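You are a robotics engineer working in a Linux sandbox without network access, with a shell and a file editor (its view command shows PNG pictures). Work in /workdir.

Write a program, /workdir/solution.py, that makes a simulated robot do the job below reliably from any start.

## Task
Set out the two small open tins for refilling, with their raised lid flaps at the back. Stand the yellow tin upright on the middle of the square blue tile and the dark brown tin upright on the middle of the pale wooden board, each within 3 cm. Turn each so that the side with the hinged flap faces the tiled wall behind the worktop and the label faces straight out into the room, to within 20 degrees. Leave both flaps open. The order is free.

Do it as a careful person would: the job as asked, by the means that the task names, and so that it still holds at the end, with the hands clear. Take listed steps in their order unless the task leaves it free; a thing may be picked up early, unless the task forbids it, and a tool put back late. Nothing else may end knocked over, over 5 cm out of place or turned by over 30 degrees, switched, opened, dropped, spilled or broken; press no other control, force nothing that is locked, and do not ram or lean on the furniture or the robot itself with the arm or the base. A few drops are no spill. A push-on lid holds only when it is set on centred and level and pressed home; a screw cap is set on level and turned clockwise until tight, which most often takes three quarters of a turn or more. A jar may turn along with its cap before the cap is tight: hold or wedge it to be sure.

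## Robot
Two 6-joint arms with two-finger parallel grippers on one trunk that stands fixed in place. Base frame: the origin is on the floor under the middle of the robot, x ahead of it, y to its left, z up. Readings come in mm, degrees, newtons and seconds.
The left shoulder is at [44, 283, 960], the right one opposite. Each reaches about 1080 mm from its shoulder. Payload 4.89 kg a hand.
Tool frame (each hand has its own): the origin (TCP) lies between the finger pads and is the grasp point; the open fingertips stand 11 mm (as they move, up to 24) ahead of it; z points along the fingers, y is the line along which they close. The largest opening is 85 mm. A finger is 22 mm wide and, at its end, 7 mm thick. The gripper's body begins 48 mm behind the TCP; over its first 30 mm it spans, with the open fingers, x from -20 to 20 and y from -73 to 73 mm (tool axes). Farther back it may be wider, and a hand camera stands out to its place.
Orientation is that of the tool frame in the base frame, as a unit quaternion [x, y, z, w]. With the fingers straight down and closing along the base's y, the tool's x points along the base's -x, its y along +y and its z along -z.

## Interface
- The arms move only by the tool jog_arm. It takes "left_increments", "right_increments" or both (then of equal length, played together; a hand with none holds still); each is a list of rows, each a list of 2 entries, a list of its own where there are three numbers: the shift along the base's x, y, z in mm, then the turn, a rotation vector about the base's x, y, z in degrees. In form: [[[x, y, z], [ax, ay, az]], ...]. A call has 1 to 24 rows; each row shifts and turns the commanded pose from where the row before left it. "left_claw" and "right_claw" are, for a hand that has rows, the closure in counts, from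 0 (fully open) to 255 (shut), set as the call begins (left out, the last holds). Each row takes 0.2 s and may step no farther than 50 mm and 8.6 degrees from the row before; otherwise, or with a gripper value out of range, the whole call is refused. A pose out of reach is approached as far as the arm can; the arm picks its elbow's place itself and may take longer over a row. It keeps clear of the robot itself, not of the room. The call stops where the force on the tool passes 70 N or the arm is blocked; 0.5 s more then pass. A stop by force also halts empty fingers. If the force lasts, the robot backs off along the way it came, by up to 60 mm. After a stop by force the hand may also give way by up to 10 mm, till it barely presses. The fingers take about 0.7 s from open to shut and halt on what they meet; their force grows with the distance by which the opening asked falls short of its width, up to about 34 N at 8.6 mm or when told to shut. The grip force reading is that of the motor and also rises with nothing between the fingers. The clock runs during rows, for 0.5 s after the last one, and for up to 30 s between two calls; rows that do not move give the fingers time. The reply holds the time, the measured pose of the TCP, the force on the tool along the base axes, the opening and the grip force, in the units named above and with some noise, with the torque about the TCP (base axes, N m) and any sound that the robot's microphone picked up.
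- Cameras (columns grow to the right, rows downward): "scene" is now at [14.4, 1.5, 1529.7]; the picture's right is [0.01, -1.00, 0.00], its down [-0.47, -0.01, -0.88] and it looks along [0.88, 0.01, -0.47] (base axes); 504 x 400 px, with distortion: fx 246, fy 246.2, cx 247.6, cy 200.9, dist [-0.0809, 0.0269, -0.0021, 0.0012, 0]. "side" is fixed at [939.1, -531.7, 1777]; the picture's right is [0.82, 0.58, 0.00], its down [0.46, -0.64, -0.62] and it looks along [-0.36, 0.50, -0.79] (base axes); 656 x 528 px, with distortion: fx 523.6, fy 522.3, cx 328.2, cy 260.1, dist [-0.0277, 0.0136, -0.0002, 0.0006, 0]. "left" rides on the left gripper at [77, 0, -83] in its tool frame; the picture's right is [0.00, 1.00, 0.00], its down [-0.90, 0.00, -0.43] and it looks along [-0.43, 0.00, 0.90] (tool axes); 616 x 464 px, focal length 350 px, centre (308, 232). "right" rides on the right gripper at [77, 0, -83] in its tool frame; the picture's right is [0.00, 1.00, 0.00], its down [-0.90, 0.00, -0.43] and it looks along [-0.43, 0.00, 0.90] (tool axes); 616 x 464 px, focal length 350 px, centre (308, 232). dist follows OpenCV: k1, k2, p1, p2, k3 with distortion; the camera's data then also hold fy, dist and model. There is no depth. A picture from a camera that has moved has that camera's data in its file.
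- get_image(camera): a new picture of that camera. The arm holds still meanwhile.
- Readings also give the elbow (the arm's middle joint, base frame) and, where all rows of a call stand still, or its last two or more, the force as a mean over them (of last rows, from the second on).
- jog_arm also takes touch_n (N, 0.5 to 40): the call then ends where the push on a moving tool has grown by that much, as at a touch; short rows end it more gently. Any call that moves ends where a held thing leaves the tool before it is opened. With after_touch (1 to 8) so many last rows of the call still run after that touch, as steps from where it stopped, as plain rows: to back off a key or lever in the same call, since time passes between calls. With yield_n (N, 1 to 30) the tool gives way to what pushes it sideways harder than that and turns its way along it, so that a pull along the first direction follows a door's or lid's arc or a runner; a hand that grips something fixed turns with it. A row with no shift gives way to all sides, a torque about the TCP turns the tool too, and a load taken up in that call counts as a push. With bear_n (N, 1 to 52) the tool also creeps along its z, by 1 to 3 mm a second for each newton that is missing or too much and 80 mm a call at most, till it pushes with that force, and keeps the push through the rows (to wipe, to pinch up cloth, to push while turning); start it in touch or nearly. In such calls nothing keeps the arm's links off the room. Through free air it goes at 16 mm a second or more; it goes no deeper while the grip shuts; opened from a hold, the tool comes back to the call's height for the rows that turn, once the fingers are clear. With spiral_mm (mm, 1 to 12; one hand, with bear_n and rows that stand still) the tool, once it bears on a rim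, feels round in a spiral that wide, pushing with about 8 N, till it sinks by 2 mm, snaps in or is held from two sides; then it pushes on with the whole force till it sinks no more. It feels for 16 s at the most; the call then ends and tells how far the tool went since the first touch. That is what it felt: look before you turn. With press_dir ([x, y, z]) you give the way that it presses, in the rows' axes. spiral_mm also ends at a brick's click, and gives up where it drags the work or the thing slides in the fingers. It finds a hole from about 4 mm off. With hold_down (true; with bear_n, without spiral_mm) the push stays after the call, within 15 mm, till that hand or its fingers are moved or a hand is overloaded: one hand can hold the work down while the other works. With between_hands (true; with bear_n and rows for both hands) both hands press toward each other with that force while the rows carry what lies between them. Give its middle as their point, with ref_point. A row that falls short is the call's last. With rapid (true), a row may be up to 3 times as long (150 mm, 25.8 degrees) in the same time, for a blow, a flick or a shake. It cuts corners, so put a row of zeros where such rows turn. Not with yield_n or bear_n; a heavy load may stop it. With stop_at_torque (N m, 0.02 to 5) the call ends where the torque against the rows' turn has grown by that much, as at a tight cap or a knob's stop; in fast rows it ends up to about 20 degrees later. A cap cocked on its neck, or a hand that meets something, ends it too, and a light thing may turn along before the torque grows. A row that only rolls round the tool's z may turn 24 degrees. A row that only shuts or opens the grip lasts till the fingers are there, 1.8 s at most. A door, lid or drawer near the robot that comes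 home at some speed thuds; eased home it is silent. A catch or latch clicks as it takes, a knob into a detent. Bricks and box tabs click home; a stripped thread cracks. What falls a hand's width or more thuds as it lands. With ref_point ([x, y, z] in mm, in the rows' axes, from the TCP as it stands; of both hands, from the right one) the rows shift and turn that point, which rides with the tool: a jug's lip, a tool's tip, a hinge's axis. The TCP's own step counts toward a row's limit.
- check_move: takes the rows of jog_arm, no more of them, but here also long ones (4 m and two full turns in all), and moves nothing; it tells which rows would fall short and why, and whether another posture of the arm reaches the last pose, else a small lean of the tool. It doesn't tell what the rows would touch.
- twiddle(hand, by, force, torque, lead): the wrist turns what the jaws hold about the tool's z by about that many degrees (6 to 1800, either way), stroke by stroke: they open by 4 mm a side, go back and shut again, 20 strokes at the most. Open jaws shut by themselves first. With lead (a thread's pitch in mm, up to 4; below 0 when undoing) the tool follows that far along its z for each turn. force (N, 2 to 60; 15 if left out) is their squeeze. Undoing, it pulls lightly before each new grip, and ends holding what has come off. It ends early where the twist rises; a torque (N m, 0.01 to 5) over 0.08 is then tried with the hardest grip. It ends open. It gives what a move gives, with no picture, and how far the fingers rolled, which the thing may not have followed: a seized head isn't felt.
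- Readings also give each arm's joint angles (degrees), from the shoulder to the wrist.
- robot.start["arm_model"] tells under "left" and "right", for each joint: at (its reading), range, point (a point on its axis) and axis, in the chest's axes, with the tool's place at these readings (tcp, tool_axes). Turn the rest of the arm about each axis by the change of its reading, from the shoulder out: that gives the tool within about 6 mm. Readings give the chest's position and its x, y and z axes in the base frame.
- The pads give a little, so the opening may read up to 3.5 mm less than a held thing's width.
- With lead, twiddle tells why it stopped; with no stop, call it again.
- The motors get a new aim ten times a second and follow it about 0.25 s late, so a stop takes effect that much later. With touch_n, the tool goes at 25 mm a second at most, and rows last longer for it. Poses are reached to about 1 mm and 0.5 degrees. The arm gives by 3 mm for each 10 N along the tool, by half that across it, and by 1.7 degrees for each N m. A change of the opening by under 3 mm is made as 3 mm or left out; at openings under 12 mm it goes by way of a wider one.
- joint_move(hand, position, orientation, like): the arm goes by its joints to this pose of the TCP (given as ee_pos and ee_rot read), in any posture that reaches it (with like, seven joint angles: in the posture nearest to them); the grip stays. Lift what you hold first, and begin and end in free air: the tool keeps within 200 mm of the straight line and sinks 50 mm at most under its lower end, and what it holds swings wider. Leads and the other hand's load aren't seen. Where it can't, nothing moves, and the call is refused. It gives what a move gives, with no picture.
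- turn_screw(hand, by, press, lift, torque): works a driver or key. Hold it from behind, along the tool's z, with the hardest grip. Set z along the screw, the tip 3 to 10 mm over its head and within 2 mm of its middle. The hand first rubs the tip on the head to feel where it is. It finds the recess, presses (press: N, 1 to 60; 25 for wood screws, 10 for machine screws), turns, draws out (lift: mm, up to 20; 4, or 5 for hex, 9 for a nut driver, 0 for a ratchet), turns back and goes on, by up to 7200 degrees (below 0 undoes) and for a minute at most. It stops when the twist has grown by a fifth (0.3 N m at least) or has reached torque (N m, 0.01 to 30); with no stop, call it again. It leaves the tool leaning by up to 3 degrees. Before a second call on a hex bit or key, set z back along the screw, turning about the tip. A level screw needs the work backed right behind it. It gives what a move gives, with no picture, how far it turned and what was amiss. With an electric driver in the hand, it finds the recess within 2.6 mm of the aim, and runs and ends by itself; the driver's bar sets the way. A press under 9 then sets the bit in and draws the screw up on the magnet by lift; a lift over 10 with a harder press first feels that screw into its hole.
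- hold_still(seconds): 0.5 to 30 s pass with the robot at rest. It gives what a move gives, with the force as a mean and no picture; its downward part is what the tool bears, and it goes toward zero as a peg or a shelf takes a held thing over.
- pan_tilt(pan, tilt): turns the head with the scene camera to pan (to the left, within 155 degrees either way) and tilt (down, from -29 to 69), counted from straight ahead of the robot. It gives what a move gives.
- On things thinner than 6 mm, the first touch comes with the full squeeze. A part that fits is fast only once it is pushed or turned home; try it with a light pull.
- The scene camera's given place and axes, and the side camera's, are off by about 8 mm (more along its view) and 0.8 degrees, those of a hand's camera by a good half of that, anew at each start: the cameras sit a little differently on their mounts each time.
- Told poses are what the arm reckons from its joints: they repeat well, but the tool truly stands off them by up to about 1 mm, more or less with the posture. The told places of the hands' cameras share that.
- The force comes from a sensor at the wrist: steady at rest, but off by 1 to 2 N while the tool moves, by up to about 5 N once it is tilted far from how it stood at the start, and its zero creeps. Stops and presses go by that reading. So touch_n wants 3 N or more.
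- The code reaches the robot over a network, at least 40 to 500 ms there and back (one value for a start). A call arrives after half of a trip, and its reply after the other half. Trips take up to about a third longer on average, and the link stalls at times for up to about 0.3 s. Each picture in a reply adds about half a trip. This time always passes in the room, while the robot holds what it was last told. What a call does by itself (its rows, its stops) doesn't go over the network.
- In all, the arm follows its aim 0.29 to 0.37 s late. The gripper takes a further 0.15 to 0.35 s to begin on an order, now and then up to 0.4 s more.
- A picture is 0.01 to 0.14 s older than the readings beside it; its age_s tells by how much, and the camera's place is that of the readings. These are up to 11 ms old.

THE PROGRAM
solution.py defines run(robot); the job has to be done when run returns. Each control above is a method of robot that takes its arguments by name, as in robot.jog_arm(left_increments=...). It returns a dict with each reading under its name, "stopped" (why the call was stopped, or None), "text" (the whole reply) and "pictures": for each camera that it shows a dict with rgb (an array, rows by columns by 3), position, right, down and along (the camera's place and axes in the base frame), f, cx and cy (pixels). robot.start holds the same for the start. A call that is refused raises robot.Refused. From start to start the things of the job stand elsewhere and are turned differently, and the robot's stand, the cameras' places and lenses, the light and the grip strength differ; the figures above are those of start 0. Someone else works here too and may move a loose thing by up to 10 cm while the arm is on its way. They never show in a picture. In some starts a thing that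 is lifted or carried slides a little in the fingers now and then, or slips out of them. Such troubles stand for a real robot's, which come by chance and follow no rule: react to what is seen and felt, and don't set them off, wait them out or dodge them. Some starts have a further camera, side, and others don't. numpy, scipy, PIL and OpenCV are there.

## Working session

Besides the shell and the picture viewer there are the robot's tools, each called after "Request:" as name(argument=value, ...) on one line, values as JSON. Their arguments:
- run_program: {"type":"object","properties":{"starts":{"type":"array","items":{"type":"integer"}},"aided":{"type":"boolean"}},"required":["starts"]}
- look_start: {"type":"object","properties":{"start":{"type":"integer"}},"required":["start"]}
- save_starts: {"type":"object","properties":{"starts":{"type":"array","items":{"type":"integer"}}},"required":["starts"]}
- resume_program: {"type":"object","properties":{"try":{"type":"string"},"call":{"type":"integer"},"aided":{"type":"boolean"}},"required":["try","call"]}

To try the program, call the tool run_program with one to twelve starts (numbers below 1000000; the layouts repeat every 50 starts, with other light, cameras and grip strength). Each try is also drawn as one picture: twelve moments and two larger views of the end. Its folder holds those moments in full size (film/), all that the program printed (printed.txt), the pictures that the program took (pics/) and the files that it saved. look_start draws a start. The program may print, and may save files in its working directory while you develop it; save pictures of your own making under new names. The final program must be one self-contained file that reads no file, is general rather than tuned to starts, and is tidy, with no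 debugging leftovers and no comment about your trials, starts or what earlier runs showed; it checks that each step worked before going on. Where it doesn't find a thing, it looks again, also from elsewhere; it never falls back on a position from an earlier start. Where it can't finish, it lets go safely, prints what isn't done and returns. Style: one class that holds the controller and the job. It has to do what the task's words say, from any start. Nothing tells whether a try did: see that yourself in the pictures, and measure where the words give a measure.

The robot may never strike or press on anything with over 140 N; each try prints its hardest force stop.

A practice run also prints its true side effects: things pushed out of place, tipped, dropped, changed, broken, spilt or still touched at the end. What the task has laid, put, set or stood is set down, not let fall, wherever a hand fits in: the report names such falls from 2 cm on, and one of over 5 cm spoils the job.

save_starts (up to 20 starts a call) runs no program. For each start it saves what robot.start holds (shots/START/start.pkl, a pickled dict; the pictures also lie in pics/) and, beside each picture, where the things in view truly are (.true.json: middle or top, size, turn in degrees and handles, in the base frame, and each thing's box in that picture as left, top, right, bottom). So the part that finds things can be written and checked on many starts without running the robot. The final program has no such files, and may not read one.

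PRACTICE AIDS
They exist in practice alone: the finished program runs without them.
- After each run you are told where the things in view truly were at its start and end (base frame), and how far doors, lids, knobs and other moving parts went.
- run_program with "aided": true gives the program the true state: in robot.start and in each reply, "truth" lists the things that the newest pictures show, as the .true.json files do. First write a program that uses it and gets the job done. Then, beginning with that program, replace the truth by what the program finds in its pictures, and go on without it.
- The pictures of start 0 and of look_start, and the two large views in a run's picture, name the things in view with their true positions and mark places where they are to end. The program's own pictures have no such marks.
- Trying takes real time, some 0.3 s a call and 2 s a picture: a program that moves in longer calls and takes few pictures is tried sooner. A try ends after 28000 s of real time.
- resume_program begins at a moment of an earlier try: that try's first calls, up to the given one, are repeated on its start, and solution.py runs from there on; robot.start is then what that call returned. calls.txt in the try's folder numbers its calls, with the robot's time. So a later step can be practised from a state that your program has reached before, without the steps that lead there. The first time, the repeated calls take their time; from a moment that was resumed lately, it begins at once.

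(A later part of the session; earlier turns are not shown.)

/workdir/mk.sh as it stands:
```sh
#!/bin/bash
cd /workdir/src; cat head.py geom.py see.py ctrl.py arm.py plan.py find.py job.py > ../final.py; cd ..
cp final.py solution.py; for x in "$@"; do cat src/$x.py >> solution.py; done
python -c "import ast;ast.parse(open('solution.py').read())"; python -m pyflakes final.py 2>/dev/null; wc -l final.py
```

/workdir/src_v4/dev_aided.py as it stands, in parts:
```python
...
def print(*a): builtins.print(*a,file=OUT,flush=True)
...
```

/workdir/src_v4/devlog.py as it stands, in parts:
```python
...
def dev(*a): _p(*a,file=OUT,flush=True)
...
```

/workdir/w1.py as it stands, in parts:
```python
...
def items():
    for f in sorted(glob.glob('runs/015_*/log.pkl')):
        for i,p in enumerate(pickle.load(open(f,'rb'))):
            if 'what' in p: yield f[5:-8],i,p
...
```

Request:
run_program(starts=[100,111,115,117,119,120,121,123,126,128,118,107])

```text
start 100: the program ran to its end; ended at 203 s after 104 calls; force stops 0; side effects: none; picture: runs/021_start100/film.png
truly, at the start (base frame, mm): kitchen caddy middle [752.0, 382.0, 955.0], turned -74.0 degrees; floured board middle [751.0, 70.0, 906.0], turned -11.0 degrees; kitchen caddy middle [734.0, -373.0, 955.0], turned 127.0 degrees; tile trivet middle [901.0, -153.0, 906.0], turned -6.0 degrees; kitchen caddy lid middle [809.0, 398.0, 1056.0], turned to 105.0 degrees (shut 0.0, open 105.0); kitchen caddy lid middle [687.0, -409.0, 1056.0], turned to 105.0 degrees (shut 0.0, open 105.0); capsule coffee machine brew lever middle [913.0, 311.0, 1123.0], turned to -24.0 degrees (shut -24.0, open 24.0); capsule coffee machine power button middle [921.0, 377.0, 1128.0], slid to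 -0.0 (shut 0.0, open 4.0)
truly, at the end (base frame, mm): kitchen caddy middle [754.0, 68.0, 967.0], turned -90.0 degrees; floured board middle [751.0, 70.0, 906.0], turned -11.0 degrees; kitchen caddy middle [892.0, -145.0, 967.0], turned -90.0 degrees; tile trivet middle [901.0, -153.0, 906.0], turned -6.0 degrees; kitchen caddy lid middle [813.0, 69.0, 1068.0], turned to 104.9 degrees (shut 0.0, open 105.0); capsule coffee machine brew lever middle [913.0, 311.0, 1123.0], turned to -24.0 degrees (shut -24.0, open 24.0)
truly, parts that move: kitchen caddy lid turns from 0 (shut) to 105 (open) degrees: 105 at the start, 105 to 105 on the way, 105 at the end; kitchen caddy lid turns from 0 (shut) to 105 (open) degrees: 105 at the start, 105 to 105 on the way, 105 at the end; capsule coffee machine brew lever turns from -24 (shut) to 24 (open) degrees: -24 at the start, -24 to -24 on the way, -24 at the end; capsule coffee machine power button slides from 0 (shut) to 4 (open) mm: -0 at the start, -0 to -0 on the way, -0 at the end; microwave time dial turns from 0 (shut) to 330 (open) degrees: 0 at the start, 0 to 0 on the way, 0 at the end; capsule coffee machine lid turns from 0 (shut) to 80 (open) degrees: -0 at the start, -0 to -0 on the way, -0 at the end; microwave stop button slides from 0 (shut) to 2 (open) mm: -0 at the start, -0 to -0 on the way, -0 at the end; microwave start button slides from 0 (shut) to 2 (open) mm: -0 at the start, -0 to -0 on the way, -0 at the end
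The yellow tin did not arrive in the fingers; looking again.
Done: the yellow tin stands on the tile.
Done: the brown tin stands on the board.

start 111: the program ran to its end; ended at 170 s after 91 calls; force stops 0; side effects: none; picture: runs/021_start111/film.png
truly, at the start (base frame, mm): kitchen caddy middle [798.0, 222.0, 955.0], turned -18.0 degrees; floured board middle [860.0, -30.0, 906.0], turned -180.0 degrees; kitchen caddy middle [757.0, -485.0, 955.0], turned -125.0 degrees; tile trivet middle [855.0, -256.0, 906.0], turned 81.0 degrees; kitchen caddy lid middle [817.0, 278.0, 1056.0], turned to 105.0 degrees (shut 0.0, open 105.0); kitchen caddy lid middle [805.0, -519.0, 1056.0], turned to 105.0 degrees (shut 0.0, open 105.0); capsule coffee machine brew lever middle [963.0, 261.0, 1123.0], turned to -24.0 degrees (shut -24.0, open 24.0)
truly, at the end (base frame, mm): kitchen caddy middle [857.0, -30.0, 967.0], turned -90.0 degrees; floured board middle [860.0, -30.0, 906.0], turned -180.0 degrees; kitchen caddy middle [853.0, -258.0, 967.0], turned -90.0 degrees; tile trivet middle [855.0, -256.0, 906.0], turned 81.0 degrees
truly, parts that move: kitchen caddy lid turns from 0 (shut) to 105 (open) degrees: 105 at the start, 105 to 105 on the way, 105 at the end; kitchen caddy lid turns from 0 (shut) to 105 (open) degrees: 105 at the start, 105 to 105 on the way, 105 at the end; capsule coffee machine brew lever turns from -24 (shut) to 24 (open) degrees: -24 at the start, -24 to -24 on the way, -24 at the end; kitchen caddy lid turns from 0 (shut) to 105 (open) degrees: 105 at the start, 105 to 105 on the way, 105 at the end; capsule coffee machine power button slides from 0 (shut) to 4 (open) mm: -0 at the start, -0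 to -0 on the way, -0 at the end; capsule coffee machine lid turns from 0 (shut) to 80 (open) degrees: -0 at the start, -0 to -0 on the way, -0 at the end; microwave time dial turns from 0 (shut) to 330 (open) degrees: 0 at the start, 0 to 0 on the way, 0 at the end; gas cooker oven lamp button slides from 0 (shut) to 4 (open) mm: -0 at the start, -0 to -0 on the way, -0 at the end
The hand did not meet the yellow tin where it was seen; looking again.
Done: the yellow tin stands on the tile.
Done: the brown tin stands on the board.

start 115: the program ran to its end; ended at 161 s after 83 calls; force stops 0; side effects: none; picture: runs/021_start115/film.png
truly, at the start (base frame, mm): kitchen caddy middle [674.0, 334.0, 955.0], turned -30.0 degrees; floured board middle [760.0, 20.0, 906.0], turned 180.0 degrees; kitchen caddy middle [869.0, -327.0, 955.0], turned -91.0 degrees; tile trivet middle [717.0, -212.0, 906.0], turned -82.0 degrees; kitchen caddy lid middle [704.0, 385.0, 1056.0], turned to 105.0 degrees (shut 0.0, open 105.0); capsule coffee machine brew lever middle [863.0, 311.0, 1123.0], turned to -24.0 degrees (shut -24.0, open 24.0); capsule coffee machine power button middle [871.0, 377.0, 1128.0], slid to -0.0 (shut 0.0, open 4.0); capsule coffee machine lid middle [941.0, 345.0, 1187.0], turned to -0.0 degrees (shut 0.0, open 80.0); microwave time dial middle [831.0, 526.0, 1048.0], turned to 0.0 degrees (shut 0.0, open 330.0); gas cooker oven lamp button middle [559.0, -555.0, 822.0], slid to -0.0 (shut 0.0, open 4.0); kitchen caddy lid middle [928.0, -329.0, 1056.0], turned to 105.0 degrees (shut 0.0, open 105.0)
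truly, at the end (base frame, mm): kitchen caddy middle [754.0, 20.0, 967.0], turned -90.0 degrees; floured board middle [760.0, 20.0, 906.0], turned 180.0 degrees; kitchen caddy middle [710.0, -209.0, 967.0], turned -90.0 degrees; tile trivet middle [717.0, -212.0, 906.0], turned -82.0 degrees; kitchen caddy lid middle [769.0, -209.0, 1068.0], turned to 105.0 degrees (shut 0.0, open 105.0); capsule coffee machine brew lever middle [863.0, 311.0, 1123.0], turned to -24.0 degrees (shut -24.0, open 24.0); capsule coffee machine power button middle [871.0, 377.0, 1128.0], slid to -0.0 (shut 0.0, open 4.0); kitchen caddy lid middle [813.0, 21.0, 1068.0], turned to 105.0 degrees (shut 0.0, open 105.0); capsule coffee machine lid middle [941.0, 345.0, 1187.0], turned to -0.0 degrees (shut 0.0, open 80.0)
truly, parts that move: kitchen caddy lid turns from 0 (shut) to 105 (open) degrees: 105 at the start, 105 to 105 on the way, 105 at the end; capsule coffee machine brew lever turns from -24 (shut) to 24 (open) degrees: -24 at the start, -24 to -24 on the way, -24 at the end; capsule coffee machine power button slides from 0 (shut) to 4 (open) mm: -0 at the start, -0 to -0 on the way, -0 at the end; capsule coffee machine lid turns from 0 (shut) to 80 (open) degrees: -0 at the start, -0 to -0 on the way, -0 at the end; microwave time dial turns from 0 (shut) to 330 (open) degrees: 0 at the start, 0 to 0 on the way, 0 at the end; gas cooker oven lamp button slides from 0 (shut) to 4 (open) mm: -0 at the start, -0 to -0 on the way, -0 at the end; kitchen caddy lid turns from 0 (shut) to 105 (open) degrees: 105 at the start, 105 to 105 on the way, 105 at the end; kitchen caddy lid turns from 0 (shut) to 105 (open) degrees: 105 at the start, 105 to 105 on the way, 105 at the end
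Done: the yellow tin stands on the tile.
Done: the brown tin stands on the board.

start 117: the program ran to its end; ended at 203 s after 101 calls; force stops 0; side effects: none; picture: runs/021_start117/film.png
truly, at the start (base frame, mm): kitchen caddy middle [766.0, 284.0, 955.0], turned -29.0 degrees; floured board middle [810.0, -30.0, 906.0], turned -180.0 degrees; kitchen caddy middle [858.0, -494.0, 955.0], turned 154.0 degrees; tile trivet middle [921.0, -244.0, 906.0], turned 85.0 degrees; kitchen caddy lid middle [795.0, 336.0, 1056.0], turned to 105.0 degrees (shut 0.0, open 105.0)
truly, at the end (base frame, mm): kitchen caddy middle [814.0, -26.0, 967.0], turned -90.0 degrees; floured board middle [810.0, -30.0, 906.0], turned 180.0 degrees; kitchen caddy middle [915.0, -248.0, 967.0], turned -90.0 degrees; tile trivet middle [921.0, -244.0, 906.0], turned 85.0 degrees; capsule coffee machine brew lever middle [913.0, 261.0, 1123.0], turned to -24.0 degrees (shut -24.0, open 24.0)
truly, parts that move: kitchen caddy lid turns from 0 (shut) to 105 (open) degrees: 105 at the start, 105 to 105 on the way, 105 at the end; capsule coffee machine brew lever turns from -24 (shut) to 24 (open) degrees: -24 at the start, -24 to -24 on the way, -24 at the end; capsule coffee machine power button slides from 0 (shut) to 4 (open) mm: -0 at the start, -0 to -0 on the way, -0 at the end; capsule coffee machine lid turns from 0 (shut) to 80 (open) degrees: -0 at the start, -0 to -0 on the way, -0 at the end; microwave time dial turns from 0 (shut) to 330 (open) degrees: 0 at the start, 0 to 0 on the way, 0 at the end; microwave start button slides from 0 (shut) to 2 (open) mm: -0 at the start, -0 to -0 on the way, -0 at the end; kitchen caddy lid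 turns from 0 (shut) to 105 (open) degrees: 105 at the start, 105 to 105 on the way, 105 at the end; gas cooker large ring knob turns from 0 (shut) to 160 (open) degrees: 0 at the start, 0 to 0 on the way, 0 at the end
Done: the yellow tin stands on the tile.
Done: the brown tin stands on the board.

start 119: the program ran to its end; ended at 177 s after 97 calls; force stops 0; side effects: none; picture: runs/021_start119/film.png
truly, at the start (base frame, mm): kitchen caddy middle [809.0, 231.0, 955.0], turned -26.0 degrees; floured board middle [860.0, 20.0, 906.0], turned -180.0 degrees; kitchen caddy middle [947.0, -378.0, 955.0], turned -142.0 degrees; tile trivet middle [961.0, -197.0, 906.0], turned 162.0 degrees
truly, at the end (base frame, mm): kitchen caddy middle [856.0, 22.0, 967.0], turned -90.0 degrees; floured board middle [860.0, 20.0, 906.0], turned -180.0 degrees; kitchen caddy middle [956.0, -198.0, 967.0], turned -90.0 degrees; tile trivet middle [961.0, -197.0, 906.0], turned 162.0 degrees
truly, parts that move: kitchen caddy lid turns from 0 (shut) to 105 (open) degrees: 105 at the start, 105 to 105 on the way, 105 at the end; capsule coffee machine brew lever turns from -24 (shut) to 24 (open) degrees: -24 at the start, -24 to -24 on the way, -24 at the end; capsule coffee machine power button slides from 0 (shut) to 4 (open) mm: -0 at the start, -0 to -0 on the way, -0 at the end; capsule coffee machine lid turns from 0 (shut) to 80 (open) degrees: -0 at the start, -0 to -0 on the way, -0 at the end; microwave time dial turns from 0 (shut) to 330 (open) degrees: 0 at the start, 0 to 0 on the way, 0 at the end; kitchen caddy lid turns from 0 (shut) to 105 (open) degrees: 105 at the start, 105 to 105 on the way, 105 at the end; gas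 cooker large ring knob turns from 0 (shut) to 160 (open) degrees: 0 at the start, 0 to 0 on the way, 0 at the end; kitchen caddy lid turns from 0 (shut) to 105 (open) degrees: 105 at the start, 105 to 105 on the way, 105 at the end
Done: the yellow tin stands on the tile.
Done: the brown tin stands on the board.

start 120: the program ran to its end; ended at 284 s after 134 calls; force stops 0; side effects: none; picture: runs/021_start120/film.png
truly, at the start (base frame, mm): kitchen caddy middle [715.0, 225.0, 955.0], turned 74.0 degrees; floured board middle [760.0, 20.0, 906.0], turned 180.0 degrees; kitchen caddy middle [656.0, -336.0, 955.0], turned -116.0 degrees; tile trivet middle [861.0, -197.0, 906.0], turned 10.0 degrees; kitchen caddy lid middle [658.0, 241.0, 1056.0], turned to 105.0 degrees (shut 0.0, open 105.0); kitchen caddy lid middle [709.0, -362.0, 1056.0], turned to 105.0 degrees (shut 0.0, open 105.0); capsule coffee machine brew lever middle [863.0, 311.0, 1123.0], turned to -24.0 degrees (shut -24.0, open 24.0); capsule coffee machine power button middle [871.0, 377.0, 1128.0], slid to -0.0 (shut 0.0, open 4.0); capsule coffee machine lid middle [941.0, 345.0, 1187.0], turned to -0.0 degrees (shut 0.0, open 80.0)
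truly, at the end (base frame, mm): kitchen caddy middle [762.0, 21.0, 967.0], turned -89.0 degrees; floured board middle [760.0, 20.0, 906.0], turned 180.0 degrees; kitchen caddy middle [856.0, -205.0, 967.0], turned -90.0 degrees; tile trivet middle [861.0, -197.0, 906.0], turned 10.0 degrees; capsule coffee machine brew lever middle [863.0, 311.0, 1123.0], turned to -24.0 degrees (shut -24.0, open 24.0); capsule coffee machine power button middle [871.0, 377.0, 1128.0], slid to -0.0 (shut 0.0, open 4.0); kitchen caddy lid middle [821.0, 21.0, 1068.0], turned to 105.0 degrees (shut 0.0, open 105.0); capsule coffee machine lid middle [941.0, 345.0, 1187.0], turned to -0.0 degrees (shut 0.0, open 80.0)
truly, parts that move: kitchen caddy lid turns from 0 (shut) to 105 (open) degrees: 105 at the start, 105 to 105 on the way, 105 at the end; kitchen caddy lid turns from 0 (shut) to 105 (open) degrees: 105 at the start, 105 to 105 on the way, 105 at the end; capsule coffee machine brew lever turns from -24 (shut) to 24 (open) degrees: -24 at the start, -24 to -24 on the way, -24 at the end; capsule coffee machine power button slides from 0 (shut) to 4 (open) mm: -0 at the start, -0 to -0 on the way, -0 at the end; capsule coffee machine lid turns from 0 (shut) to 80 (open) degrees: -0 at the start, -0 to -0 on the way, -0 at the end; microwave time dial turns from 0 (shut) to 330 (open) degrees: 0 at the start, 0 to 0 on the way, 0 at the end; gas cooker oven lamp button slides from 0 (shut) to 4 (open) mm: -0 at the start, -0 to -0 on the way, -0 at the end; gas cooker large ring knob turns from 0 (shut) to 160 (open) degrees: 0 at the start, 0 to 0 on the way, 0 at the end
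The yellow tin did not arrive in the fingers; looking again.
The hand did not meet the yellow tin where it was seen; looking again.
Done: the yellow tin stands on the tile.
Done: the brown tin stands on the board.

start 121: the program ran to its end; ended at 260 s after 149 calls; force stops 0; side effects: none; picture: runs/021_start121/film.png
truly, at the start (base frame, mm): kitchen caddy middle [782.0, 319.0, 955.0], turned -161.0 degrees; floured board middle [884.0, -15.0, 906.0], turned -179.0 degrees; kitchen caddy middle [924.0, -378.0, 955.0], turned 150.0 degrees; tile trivet middle [937.0, -209.0, 906.0], turned 178.0 degrees; kitchen caddy lid middle [802.0, 263.0, 1056.0], turned to 105.0 degrees (shut 0.0, open 105.0)
truly, at the end (base frame, mm): kitchen caddy middle [878.0, -14.0, 967.0], turned -90.0 degrees; floured board middle [884.0, -15.0, 906.0], turned -179.0 degrees; kitchen caddy middle [936.0, -207.0, 967.0], turned -91.0 degrees; tile trivet middle [937.0, -209.0, 906.0], turned 178.0 degrees
truly, parts that move: kitchen caddy lid turns from 0 (shut) to 105 (open) degrees: 105 at the start, 104.9 to 105 on the way, 105 at the end; capsule coffee machine brew lever turns from -24 (shut) to 24 (open) degrees: -24 at the start, -24 to -24 on the way, -24 at the end; capsule coffee machine power button slides from 0 (shut) to 4 (open) mm: -0 at the start, -0 to -0 on the way, -0 at the end; capsule coffee machine lid turns from 0 (shut) to 80 (open) degrees: -0 at the start, -0 to -0 on the way, -0 at the end; microwave time dial turns from 0 (shut) to 330 (open) degrees: 0 at the start, 0 to 0 on the way, 0 at the end; kitchen caddy lid turns from 0 (shut) to 105 (open) degrees: 105 at the start, 105 to 105 on the way, 105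 at the end; kitchen caddy lid turns from 0 (shut) to 105 (open) degrees: 105 at the start, 105 to 105 on the way, 105 at the end; gas stop cock lever turns from 90 (shut) to 0 (open) degrees: 0 at the start, 0 to 0 on the way, 0 at the end
The yellow tin did not arrive in the fingers; looking again.
The brown tin did not arrive in the fingers; looking again.
Done: the yellow tin stands on the tile.
Done: the brown tin stands on the board.

start 123: the program ran to its end; ended at 167 s after 93 calls; force stops 0; side effects: none; picture: runs/021_start123/film.png
truly, at the start (base frame, mm): kitchen caddy middle [764.0, 184.0, 955.0], turned 7.0 degrees; floured board middle [777.0, -52.0, 906.0], turned -172.0 degrees; kitchen caddy middle [814.0, -512.0, 955.0], turned -175.0 degrees; tile trivet middle [738.0, -328.0, 906.0], turned -11.0 degrees; kitchen caddy lid middle [819.0, -571.0, 1056.0], turned to 105.0 degrees (shut 0.0, open 105.0); gas cooker oven lamp button middle [609.0, -605.0, 822.0], slid to -0.0 (shut 0.0, open 4.0); gas cooker large ring knob middle [602.0, -690.0, 834.0], turned to 0.0 degrees (shut 0.0, open 160.0)
truly, at the end (base frame, mm): kitchen caddy middle [773.0, -45.0, 967.0], turned -90.0 degrees; floured board middle [777.0, -52.0, 906.0], turned -172.0 degrees; kitchen caddy middle [741.0, -328.0, 967.0], turned -90.0 degrees; tile trivet middle [738.0, -328.0, 906.0], turned -11.0 degrees; kitchen caddy lid middle [800.0, -328.0, 1068.0], turned to 105.0 degrees (shut 0.0, open 105.0); capsule coffee machine brew lever middle [913.0, 261.0, 1123.0], turned to -24.0 degrees (shut -24.0, open 24.0)
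truly, parts that move: kitchen caddy lid turns from 0 (shut) to 105 (open) degrees: 105 at the start, 105 to 105 on the way, 105 at the end; gas cooker oven lamp button slides from 0 (shut) to 4 (open) mm: -0 at the start, -0 to -0 on the way, -0 at the end; gas cooker large ring knob turns from 0 (shut) to 160 (open) degrees: 0 at the start, 0 to 0 on the way, 0 at the end; capsule coffee machine brew lever turns from -24 (shut) to 24 (open) degrees: -24 at the start, -24 to -24 on the way, -24 at the end; capsule coffee machine power button slides from 0 (shut) to 4 (open) mm: -0 at the start, -0 to -0 on the way, -0 at the end; capsule coffee machine lid turns from 0 (shut) to 80 (open) degrees: -0 at the start, -0 to -0 on the way, -0 at the end; microwave time dial turns from 0 (shut) to 330 (open) degrees: 0 at the start, 0 to 0 on the way, 0 at the end; kitchen caddy lid turns from 0 (shut) to 105 (open) degrees: 105 at the start, 105 to 105 on the way, 105 at the end
Done: the yellow tin stands on the tile.
Done: the brown tin stands on the board.

start 126: the program ran to its end; ended at 262 s after 127 calls; force stops 0; side effects: none; picture: runs/021_start126/film.png
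truly, at the start (base frame, mm): kitchen caddy middle [733.0, 372.0, 955.0], turned 93.0 degrees; floured board middle [833.0, 28.0, 906.0], turned -85.0 degrees; kitchen caddy middle [748.0, -375.0, 955.0], turned 66.0 degrees; tile trivet middle [968.0, -241.0, 906.0], turned -73.0 degrees; kitchen caddy lid middle [694.0, -351.0, 1056.0], turned to 105.0 degrees (shut 0.0, open 105.0); kitchen caddy lid middle [674.0, 369.0, 1056.0], turned to 105.0 degrees (shut 0.0, open 105.0)
truly, at the end (base frame, mm): kitchen caddy middle [833.0, 28.0, 967.0], turned -90.0 degrees; floured board middle [833.0, 28.0, 906.0], turned -85.0 degrees; kitchen caddy middle [965.0, -246.0, 967.0], turned -90.0 degrees; tile trivet middle [968.0, -241.0, 906.0], turned -73.0 degrees
truly, parts that move: kitchen caddy lid turns from 0 (shut) to 105 (open) degrees: 105 at the start, 105 to 105 on the way, 105 at the end; kitchen caddy lid turns from 0 (shut) to 105 (open) degrees: 105 at the start, 105 to 105 on the way, 105 at the end; capsule coffee machine power button slides from 0 (shut) to 4 (open) mm: -0 at the start, -0 to -0 on the way, -0 at the end; capsule coffee machine brew lever turns from -24 (shut) to 24 (open) degrees: -24 at the start, -24 to -24 on the way, -24 at the end; microwave time dial turns from 0 (shut) to 330 (open) degrees: 0 at the start, 0 to 0 on the way, 0 at the end; capsule coffee machine lid turns from 0 (shut) to 80 (open) degrees: -0 at the start, -0 to -0 on the way, -0 at the end; gas cooker oven lamp button slides from 0 (shut) to 4 (open) mm: -0 at the start, -0 to -0 on the way, -0 at the end; kitchen caddy lid turns from 0 (shut) to 105 (open) degrees: 105 at the start, 105 to 105 on the way, 105 at the end
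The hand did not meet the yellow tin where it was seen; looking again.
The brown tin did not arrive in the fingers; looking again.
Done: the yellow tin stands on the tile.
Done: the brown tin stands on the board.

start 128: the program ran to its end; ended at 178 s after 93 calls; force stops 0; side effects: none; picture: runs/021_start128/film.png
truly, at the start (base frame, mm): kitchen caddy middle [746.0, 324.0, 955.0], turned 170.0 degrees; floured board middle [804.0, 19.0, 906.0], turned -176.0 degrees; kitchen caddy middle [922.0, -378.0, 955.0], turned -84.0 degrees; tile trivet middle [803.0, -200.0, 906.0], turned -102.0 degrees; kitchen caddy lid middle [736.0, 265.0, 1056.0], turned to 105.0 degrees (shut 0.0, open 105.0)
truly, at the end (base frame, mm): kitchen caddy middle [798.0, 19.0, 967.0], turned -91.0 degrees; floured board middle [804.0, 19.0, 906.0], turned -176.0 degrees; kitchen caddy middle [802.0, -203.0, 967.0], turned -90.0 degrees; tile trivet middle [803.0, -200.0, 906.0], turned -102.0 degrees; kitchen caddy lid middle [861.0, -204.0, 1068.0], turned to 104.7 degrees (shut 0.0, open 105.0)
truly, parts that move: kitchen caddy lid turns from 0 (shut) to 105 (open) degrees: 105 at the start, 104.7 to 105 on the way, 104.7 at the end; capsule coffee machine brew lever turns from -24 (shut) to 24 (open) degrees: -24 at the start, -24 to -24 on the way, -24 at the end; capsule coffee machine power button slides from 0 (shut) to 4 (open) mm: -0 at the start, -0 to -0 on the way, -0 at the end; microwave time dial turns from 0 (shut) to 330 (open) degrees: 0 at the start, 0 to 0 on the way, 0 at the end; capsule coffee machine lid turns from 0 (shut) to 80 (open) degrees: -0 at the start, -0 to -0 on the way, -0 at the end; kitchen caddy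 lid turns from 0 (shut) to 105 (open) degrees: 105 at the start, 105 to 105 on the way, 105 at the end; kitchen caddy lid turns from 0 (shut) to 105 (open) degrees: 105 at the start, 105 to 105 on the way, 105 at the end; gas stop cock lever turns from 90 (shut) to 0 (open) degrees: 0 at the start, 0 to 0 on the way, 0 at the end
The hand did not meet the yellow tin where it was seen; looking again.
Done: the yellow tin stands on the tile.
Done: the brown tin stands on the board.

start 118: the program ran to its end; ended at 242 s after 128 calls; force stops 0; side effects: none; picture: runs/021_start118/film.png
truly, at the start (base frame, mm): kitchen caddy middle [689.0, 325.0, 955.0], turned -106.0 degrees; floured board middle [810.0, 20.0, 906.0], turned 180.0 degrees; kitchen caddy middle [911.0, -242.0, 955.0], turned 94.0 degrees; tile trivet middle [727.0, -213.0, 906.0], turned -175.0 degrees; kitchen caddy lid middle [746.0, 308.0, 1056.0], turned to 105.0 degrees (shut 0.0, open 105.0); kitchen caddy lid middle [852.0, -247.0, 1056.0], turned to 105.0 degrees (shut 0.0, open 105.0); capsule coffee machine brew lever middle [913.0, 311.0, 1123.0], turned to -24.0 degrees (shut -24.0, open 24.0)
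truly, at the end (base frame, mm): kitchen caddy middle [808.0, 17.0, 967.0], turned -90.0 degrees; floured board middle [810.0, 20.0, 906.0], turned 180.0 degrees; kitchen caddy middle [722.0, -214.0, 967.0], turned -90.0 degrees; tile trivet middle [727.0, -213.0, 906.0], turned -175.0 degrees; kitchen caddy lid middle [779.0, -214.0, 1068.0], turned to 101.6 degrees (shut 0.0, open 105.0); capsule coffee machine brew lever middle [913.0, 311.0, 1123.0], turned to -24.0 degrees (shut -24.0, open 24.0)
truly, parts that move: kitchen caddy lid turns from 0 (shut) to 105 (open) degrees: 105 at the start, 105 to 105 on the way, 105 at the end; kitchen caddy lid turns from 0 (shut) to 105 (open) degrees: 105 at the start, 105 to 105 on the way, 105 at the end; capsule coffee machine brew lever turns from -24 (shut) to 24 (open) degrees: -24 at the start, -24 to -24 on the way, -24 at the end; capsule coffee machine power button slides from 0 (shut) to 4 (open) mm: -0 at the start, -0 to -0 on the way, -0 at the end; microwave time dial turns from 0 (shut) to 330 (open) degrees: 0 at the start, 0 to 0 on the way, 0 at the end; capsule coffee machine lid turns from 0 (shut) to 80 (open) degrees: -0 at the start, -0 to -0 on the way, -0 at the end; kitchen caddy lid turns from 0 (shut) to 105 (open) degrees: 105 at the start, 105 to 105 on the way, 105 at the end; gas cooker oven lamp button slides from 0 (shut) to 4 (open) mm: -0 at the start, -0 to -0 on the way, -0 at the end
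The brown tin did not arrive in the fingers; looking again.
Done: the yellow tin stands on the tile.
Done: the brown tin stands on the board.

start 107: the program ran to its end; ended at 277 s after 140 calls; force stops 0; side effects: none; picture: runs/021_start107/film.png
truly, at the start (base frame, mm): kitchen caddy middle [755.0, 323.0, 955.0], turned -14.0 degrees; floured board middle [860.0, 20.0, 906.0], turned 180.0 degrees; kitchen caddy middle [954.0, -323.0, 955.0], turned 5.0 degrees; tile trivet middle [928.0, -169.0, 906.0], turned 179.0 degrees; kitchen caddy lid middle [770.0, 380.0, 1056.0], turned to 105.0 degrees (shut 0.0, open 105.0); capsule coffee machine brew lever middle [963.0, 311.0, 1123.0], turned to -24.0 degrees (shut -24.0, open 24.0); capsule coffee machine power button middle [971.0, 377.0, 1128.0], slid to -0.0 (shut 0.0, open 4.0); microwave time dial middle [931.0, 526.0, 1048.0], turned to 0.0 degrees (shut 0.0, open 330.0); microwave start button middle [940.0, 504.0, 947.0], slid to -0.0 (shut 0.0, open 2.0); capsule coffee machine lid middle [1041.0, 345.0, 1187.0], turned to -0.0 degrees (shut 0.0, open 80.0); kitchen caddy lid middle [948.0, -264.0, 1056.0], turned to 105.0 degrees (shut 0.0, open 105.0); microwave stop button middle [940.0, 548.0, 947.0], slid to -0.0 (shut 0.0, open 2.0)
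truly, at the end (base frame, mm): kitchen caddy middle [865.0, 19.0, 967.0], turned -90.0 degrees; floured board middle [860.0, 20.0, 906.0], turned 180.0 degrees; kitchen caddy middle [930.0, -170.0, 967.0], turned -91.0 degrees; tile trivet middle [928.0, -169.0, 906.0], turned 179.0 degrees
truly, parts that move: kitchen caddy lid turns from 0 (shut) to 105 (open) degrees: 105 at the start, 105 to 105 on the way, 105 at the end; capsule coffee machine brew lever turns from -24 (shut) to 24 (open) degrees: -24 at the start, -24 to -24 on the way, -24 at the end; capsule coffee machine power button slides from 0 (shut) to 4 (open) mm: -0 at the start, -0 to -0 on the way, -0 at the end; microwave time dial turns from 0 (shut) to 330 (open) degrees: 0 at the start, 0 to 0 on the way, 0 at the end; microwave start button slides from 0 (shut) to 2 (open) mm: -0 at the start, -0 to -0 on the way, -0 at the end; capsule coffee machine lid turns from 0 (shut) to 80 (open) degrees: -0 at the start, -0 to -0 on the way, -0 at the end; kitchen caddy lid turns from 0 (shut) to 105 (open) degrees: 105 at the start, 105 to 105 on the way, 105 at the end; microwave stop button slides from 0 (shut) to 2 (open) mm: -0 at the start, -0 to -0 on the way, -0 at the end
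The hand did not meet the yellow tin where it was seen; looking again.
The brown tin did not arrive in the fingers; looking again.
Done: the yellow tin stands on the tile.
Done: the brown tin stands on the board.
```

```bash
cd /workdir && python - <<'EOF'
import glob,re,collections,numpy as np
D=collections.defaultdict(list)
for f in sorted(glob.glob('runs/019_*/dev.txt')+glob.glob('runs/021_*/dev.txt')):
    for l in open(f):
        m=re.match(r'\s+fit (.*?) (\d) (\d+) \[.*s (\S+) m (\S+) w (\S+)',l)
        if m: D[(m[1],m[2],'local' if m[3] in('9801',) else 'one' if m[3]=='1' else 'wide')].append([float(m[4]),float(m[5]),float(m[6])])
for k,v in sorted(D.items()):
    v=np.array(v);print(k,len(v),'score',np.percentile(v[:,0],[0,5,50]).round(2),'margin',np.percentile(v[:,1],[0,5,50]).round(2),'weakest',v[:,2].min(),'unsure',int(((v[:,0]<=.45)|(v[:,1]<=.08)).sum()))
EOF
python -m pyflakes final.py; sed -n '/handling a tin/,$p' final.py; python - <<'EOF'
import re
s=open('/workdir/final.py').read()
names=set(re.findall(r'\b[A-Z][A-Z_]{2,}\b',s))|set(re.findall(r'def (\w+)',s))
print([n for n in names if len(re.findall(r'\b'+n+r'\b',s))<2])
EOF
```

```text
('board', '2', 'wide') 86 score [0.88 0.92 1.02] margin [0.23 0.25 0.3 ] weakest 0.86 unsure 0
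('brown tin', '1', 'local') 74 score [0.48 0.54 0.65] margin [0.15 0.18 0.29] weakest 0.48 unsure 0
('brown tin', '1', 'wide') 90 score [0.53 0.62 0.73] margin [0.   0.06 0.2 ] weakest 0.55 unsure 12
('brown tin', '2', 'one') 86 score [0.66 0.67 0.78] margin [0.66 0.67 0.78] weakest 0.58 unsure 0
('brown tin', '2', 'wide') 88 score [0.52 0.64 0.77] margin [0.07 0.1  0.26] weakest 0.54 unsure 2
('tile', '2', 'wide') 92 score [0.64 0.67 0.76] margin [0.24 0.32 0.45] weakest 0.58 unsure 0
('worktop front', '1', 'wide') 178 score [0.65 0.74 0.94] margin [0.2  0.31 0.52] weakest 0.65 unsure 0
('yellow tin', '1', 'local') 81 score [0.45 0.57 0.7 ] margin [0.09 0.19 0.35] weakest 0.45 unsure 1
('yellow tin', '1', 'wide') 93 score [0.61 0.7  0.86] margin [0.03 0.11 0.31] weakest 0.61 unsure 3
('yellow tin', '2', 'one') 92 score [0.64 0.72 0.88] margin [0.64 0.72 0.88] weakest 0.6 unsure 0
('yellow tin', '2', 'wide') 94 score [0.59 0.69 0.85] margin [0.06 0.11 0.32] weakest 0.55 unsure 1
    # ------------------------------------------------------------ handling a tin

    def approach(self, errand, plan):
        """Hover over the grip; the route fitted to where the tin is seen from there, or None if it has moved."""
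        hand, start = errand.hand, self.things[errand.tin]
        hover = tool_at(start, plan.grip, HOVER)
        if not (self.move(hand, self.gateway(errand, hover, start)[0], **{hand + "_claw": CLAW_HALF})
                and self.move(hand, hover, 25) and self.spot(errand, start)):
            return None
        offset = self.things[errand.tin] - start
        if np.linalg.norm(offset[:2]) > 22 or abs(offset[3]) > 12:
            return None
        return plan.route + np.linspace(offset, 0.0, len(plan.route))

    def pick_up(self, errand, grip):
        """Pinch the tin and lift it to carrying height; True if it is then between the fingers."""
        hand, start = errand.hand, self.things[errand.tin]
        pinch = tool_at(start, grip)
        self.move(hand, tool_at(start, grip, HOVER), 15)
        self.move(hand, pinch, 10, touch_n=5)
        if np.linalg.norm(self.tool(hand)[0] - pinch[0]) > 8:
            return False
        self.set_jaws(hand, CLAW_SHUT)
        return (self.holds(hand) and self.move(hand, (pinch[0] + (CARRY_Z - start[2]) * UP, pinch[1]), 12)
                and self.holds(hand))

    def held_pose(self, hand, grip):
        """The pose of the tin in a hand, if it has not slid in the fingers."""
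        position, rotation = self.tool(hand)
        turn = rotation @ grip.rotation.T
        return np.r_[position - turn @ grip.position, np.degrees(np.arctan2(turn[1, 0], turn[0, 0]))]

    def carry(self, hand, grip, route):
        """Take the held tin along a route; True if it arrives.

        A tin that has slid low in the fingers would shove a slab away unfelt, so it is dipped before
        each leg. If it touches down, it is left for a new grip where it can stand flat, else held higher.
        """
        higher = np.zeros(4)
        for first, last in self.legs(route):
            position, rotation = tool_at(route[first] + higher, grip)
            if not self.move(hand, (position - DIP * UP, rotation), 5, touch_n=4):
                if first == 0 or not self.by_edge(self.held_pose(hand, grip)):
                    return False
                higher[2] += self.tool(hand)[0][2] + DIP + 5 - position[2]
            leg = tool_at(route[[first, *range(first, last + 1)]] + higher, grip)
            clear = self.holds(hand) and self.follow(hand, leg, touch_n=8)
            if not self.holds(hand) or not (clear or self.by_edge(self.held_pose(hand, grip))):
                return False
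        return True

    def let_go(self, hand, grip):
        """Lower what the hand holds until it stands, and part the fingers."""
        if self.holds(hand):
            position, rotation = self.tool(hand)
            height = self.held_pose(hand, grip)[2] - WORKTOP_Z
            self.move(hand, (position - (height + 8) * UP, rotation), 5, touch_n=4)
        self.set_jaws(hand, CLAW_HALF)

    def withdraw(self, errand, grip):
        """Draw the empty hand out of the tin, see where that stands, and rise past its flap."""
        hand = errand.hand
        position, rotation = self.tool(hand)
        held = self.held_pose(hand, grip)
        guess = np.r_[held[:2], self.foot_height(held), held[3]]
        rise = guess[2] + HOVER - held[2]
        if rise > 5:
            self.move(hand, (position + rise * turn_about("z", held[3]) @ grip.out, rotation), 15)
        self.spot(errand, guess)
        self.move(hand, self.gateway(errand, self.tool(hand), self.things[errand.tin])[0], 25)

    def shift_tin(self, errand, plan):
        """One try at a planned move; True if it went through. Either way the hand ends empty and high."""
        hand = errand.hand
        route = self.approach(errand, plan)
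        if route is None:
            print(f"The hand did not meet the {errand.tin} where it was seen; looking again.")
            self.move(hand, self.gateway(errand, self.tool(hand), self.things[errand.tin])[0], 25)
            return False
        try:
            carried = self.pick_up(errand, plan.grip) and self.carry(hand, plan.grip, route)
        finally:
            self.let_go(hand, plan.grip)
            self.withdraw(errand, plan.grip)
        if not carried:
            print(f"The {errand.tin} did not arrive in the fingers; looking again.")
        return carried

    def distrust(self, grip):
        """Make a grip that failed, and those like it, dearer, so that the same try is not repeated for ever."""
        alike = ((np.linalg.norm(self.grips.position - grip.position, axis=1) < 12)
                 & ((self.grips.rotation * grip.rotation).sum(axis=(1, 2)) > 2.95))
        self.grip_costs += 4.0 * alike

    def raise_flap(self, errand):
        """Push a flap that has sagged forward back to its stop with the shut fingertips; False if out of reach."""
        hand, pose = errand.hand, self.things[errand.tin]
        sagged, raised = (HINGE + FLAP_LENGTH * turn_about("y", lean)[:, 2]
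                          for lean in (self.leans[errand.tin], FLAP_LEAN))
        before, behind = sagged - [42, 0, 18], raised - [17, 0, 18]
        tips = place(pose, np.array([before + 90 * UP, before, behind, behind - [15, 0, 0], behind + [-15, 0, 70]]))
        for tilt in (0, 15, 30, 45):
            rotation = turn_about("y", 180.0 - tilt)
            stroke = tips - FINGERTIP * rotation[:, 2]
            if self.reach(hand, (stroke, rotation))[0].min() >= REACH_MARGIN:
                self.move(hand, (stroke[0], rotation), **{hand + "_claw": CLAW_SHUT})
                for position, step in zip(stroke[1:], (20, 5, 10, 20)):
                    self.move(hand, (position, rotation), step)
                return True
        return False

    # ------------------------------------------------------------ the job

    def misplacement(self, errand):
        """What is wrong with how a tin stands, or None."""
        offset = self.things[errand.tin] - self.goal(errand)
        distance, turn = np.linalg.norm(offset[:2]), abs(wrap(offset[3]))
        if distance > NEAR_ENOUGH or turn > SQUARE_ENOUGH:
            return f"it stands {distance:.0f} mm from the middle and is turned by {turn:.0f} degrees"
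        return None

    def improve(self, errand):
        """Look at a tin and make one try at what is wrong; False if there is nothing to do, or no way."""
        if not self.survey(errand):
            self.faults[errand] = "it or its place was not found"
            return False
        misplaced, sagged = self.misplacement(errand), self.leans[errand.tin] < 0
        self.faults[errand] = misplaced or ("its flap has sagged" if sagged else None)
        if not self.faults[errand] or self.tries[errand] == MOST_TRIES:
            return False
        self.tries[errand] += 1
        if sagged and self.raise_flap(errand):
            return True
        plan = misplaced and self.plan(errand)
        if plan and not self.shift_tin(errand, plan):
            self.distrust(plan.grip)
        return bool(plan)

    def do_job(self):
        """Work on the tins in turn until both have been looked at, one after the other, with nothing left to do."""
        errand, other = ERRANDS
        self.go_to_lookout(errand.hand)
        self.survey(other)
        self.go_to_lookout(other.hand)
        idle = 0
        while idle < len(ERRANDS):
            if self.improve(errand):
                idle = 0
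            else:
                self.go_to_lookout(errand.hand)
                errand, other, idle = other, errand, idle + 1

    def run(self):
        try:
            self.do_job()
        except self.robot.Refused as refusal:
            print(f"A call was refused: {refusal}")
        for errand, fault in self.faults.items():
            print(f"Not done: the {errand.tin} on the {errand.base}; {fault}." if fault
                  else f"Done: the {errand.tin} stands on the {errand.base}.")


def run(robot):
    TinSetter(robot).run()
['INTER_LINEAR', '__init__', 'INTER_AREA']
python3.13: No module named pyflakes
```

```bash
cd /workdir && sed -i 's/did not arrive in the fingers; looking again/was missed or slid in the fingers; looking again/' src/job.py && ./mk.sh && cmp final.py solution.py && grep -c 'open(\|pickle\|truth\|dev(' solution.py; awk 'length>120' solution.py | wc -l; md5sum solution.py; cp solution.py clean_v5.py
```

```text
887 final.py
0
0
5fd78afb09ef237cd6689a77b7588fa2  solution.py
```

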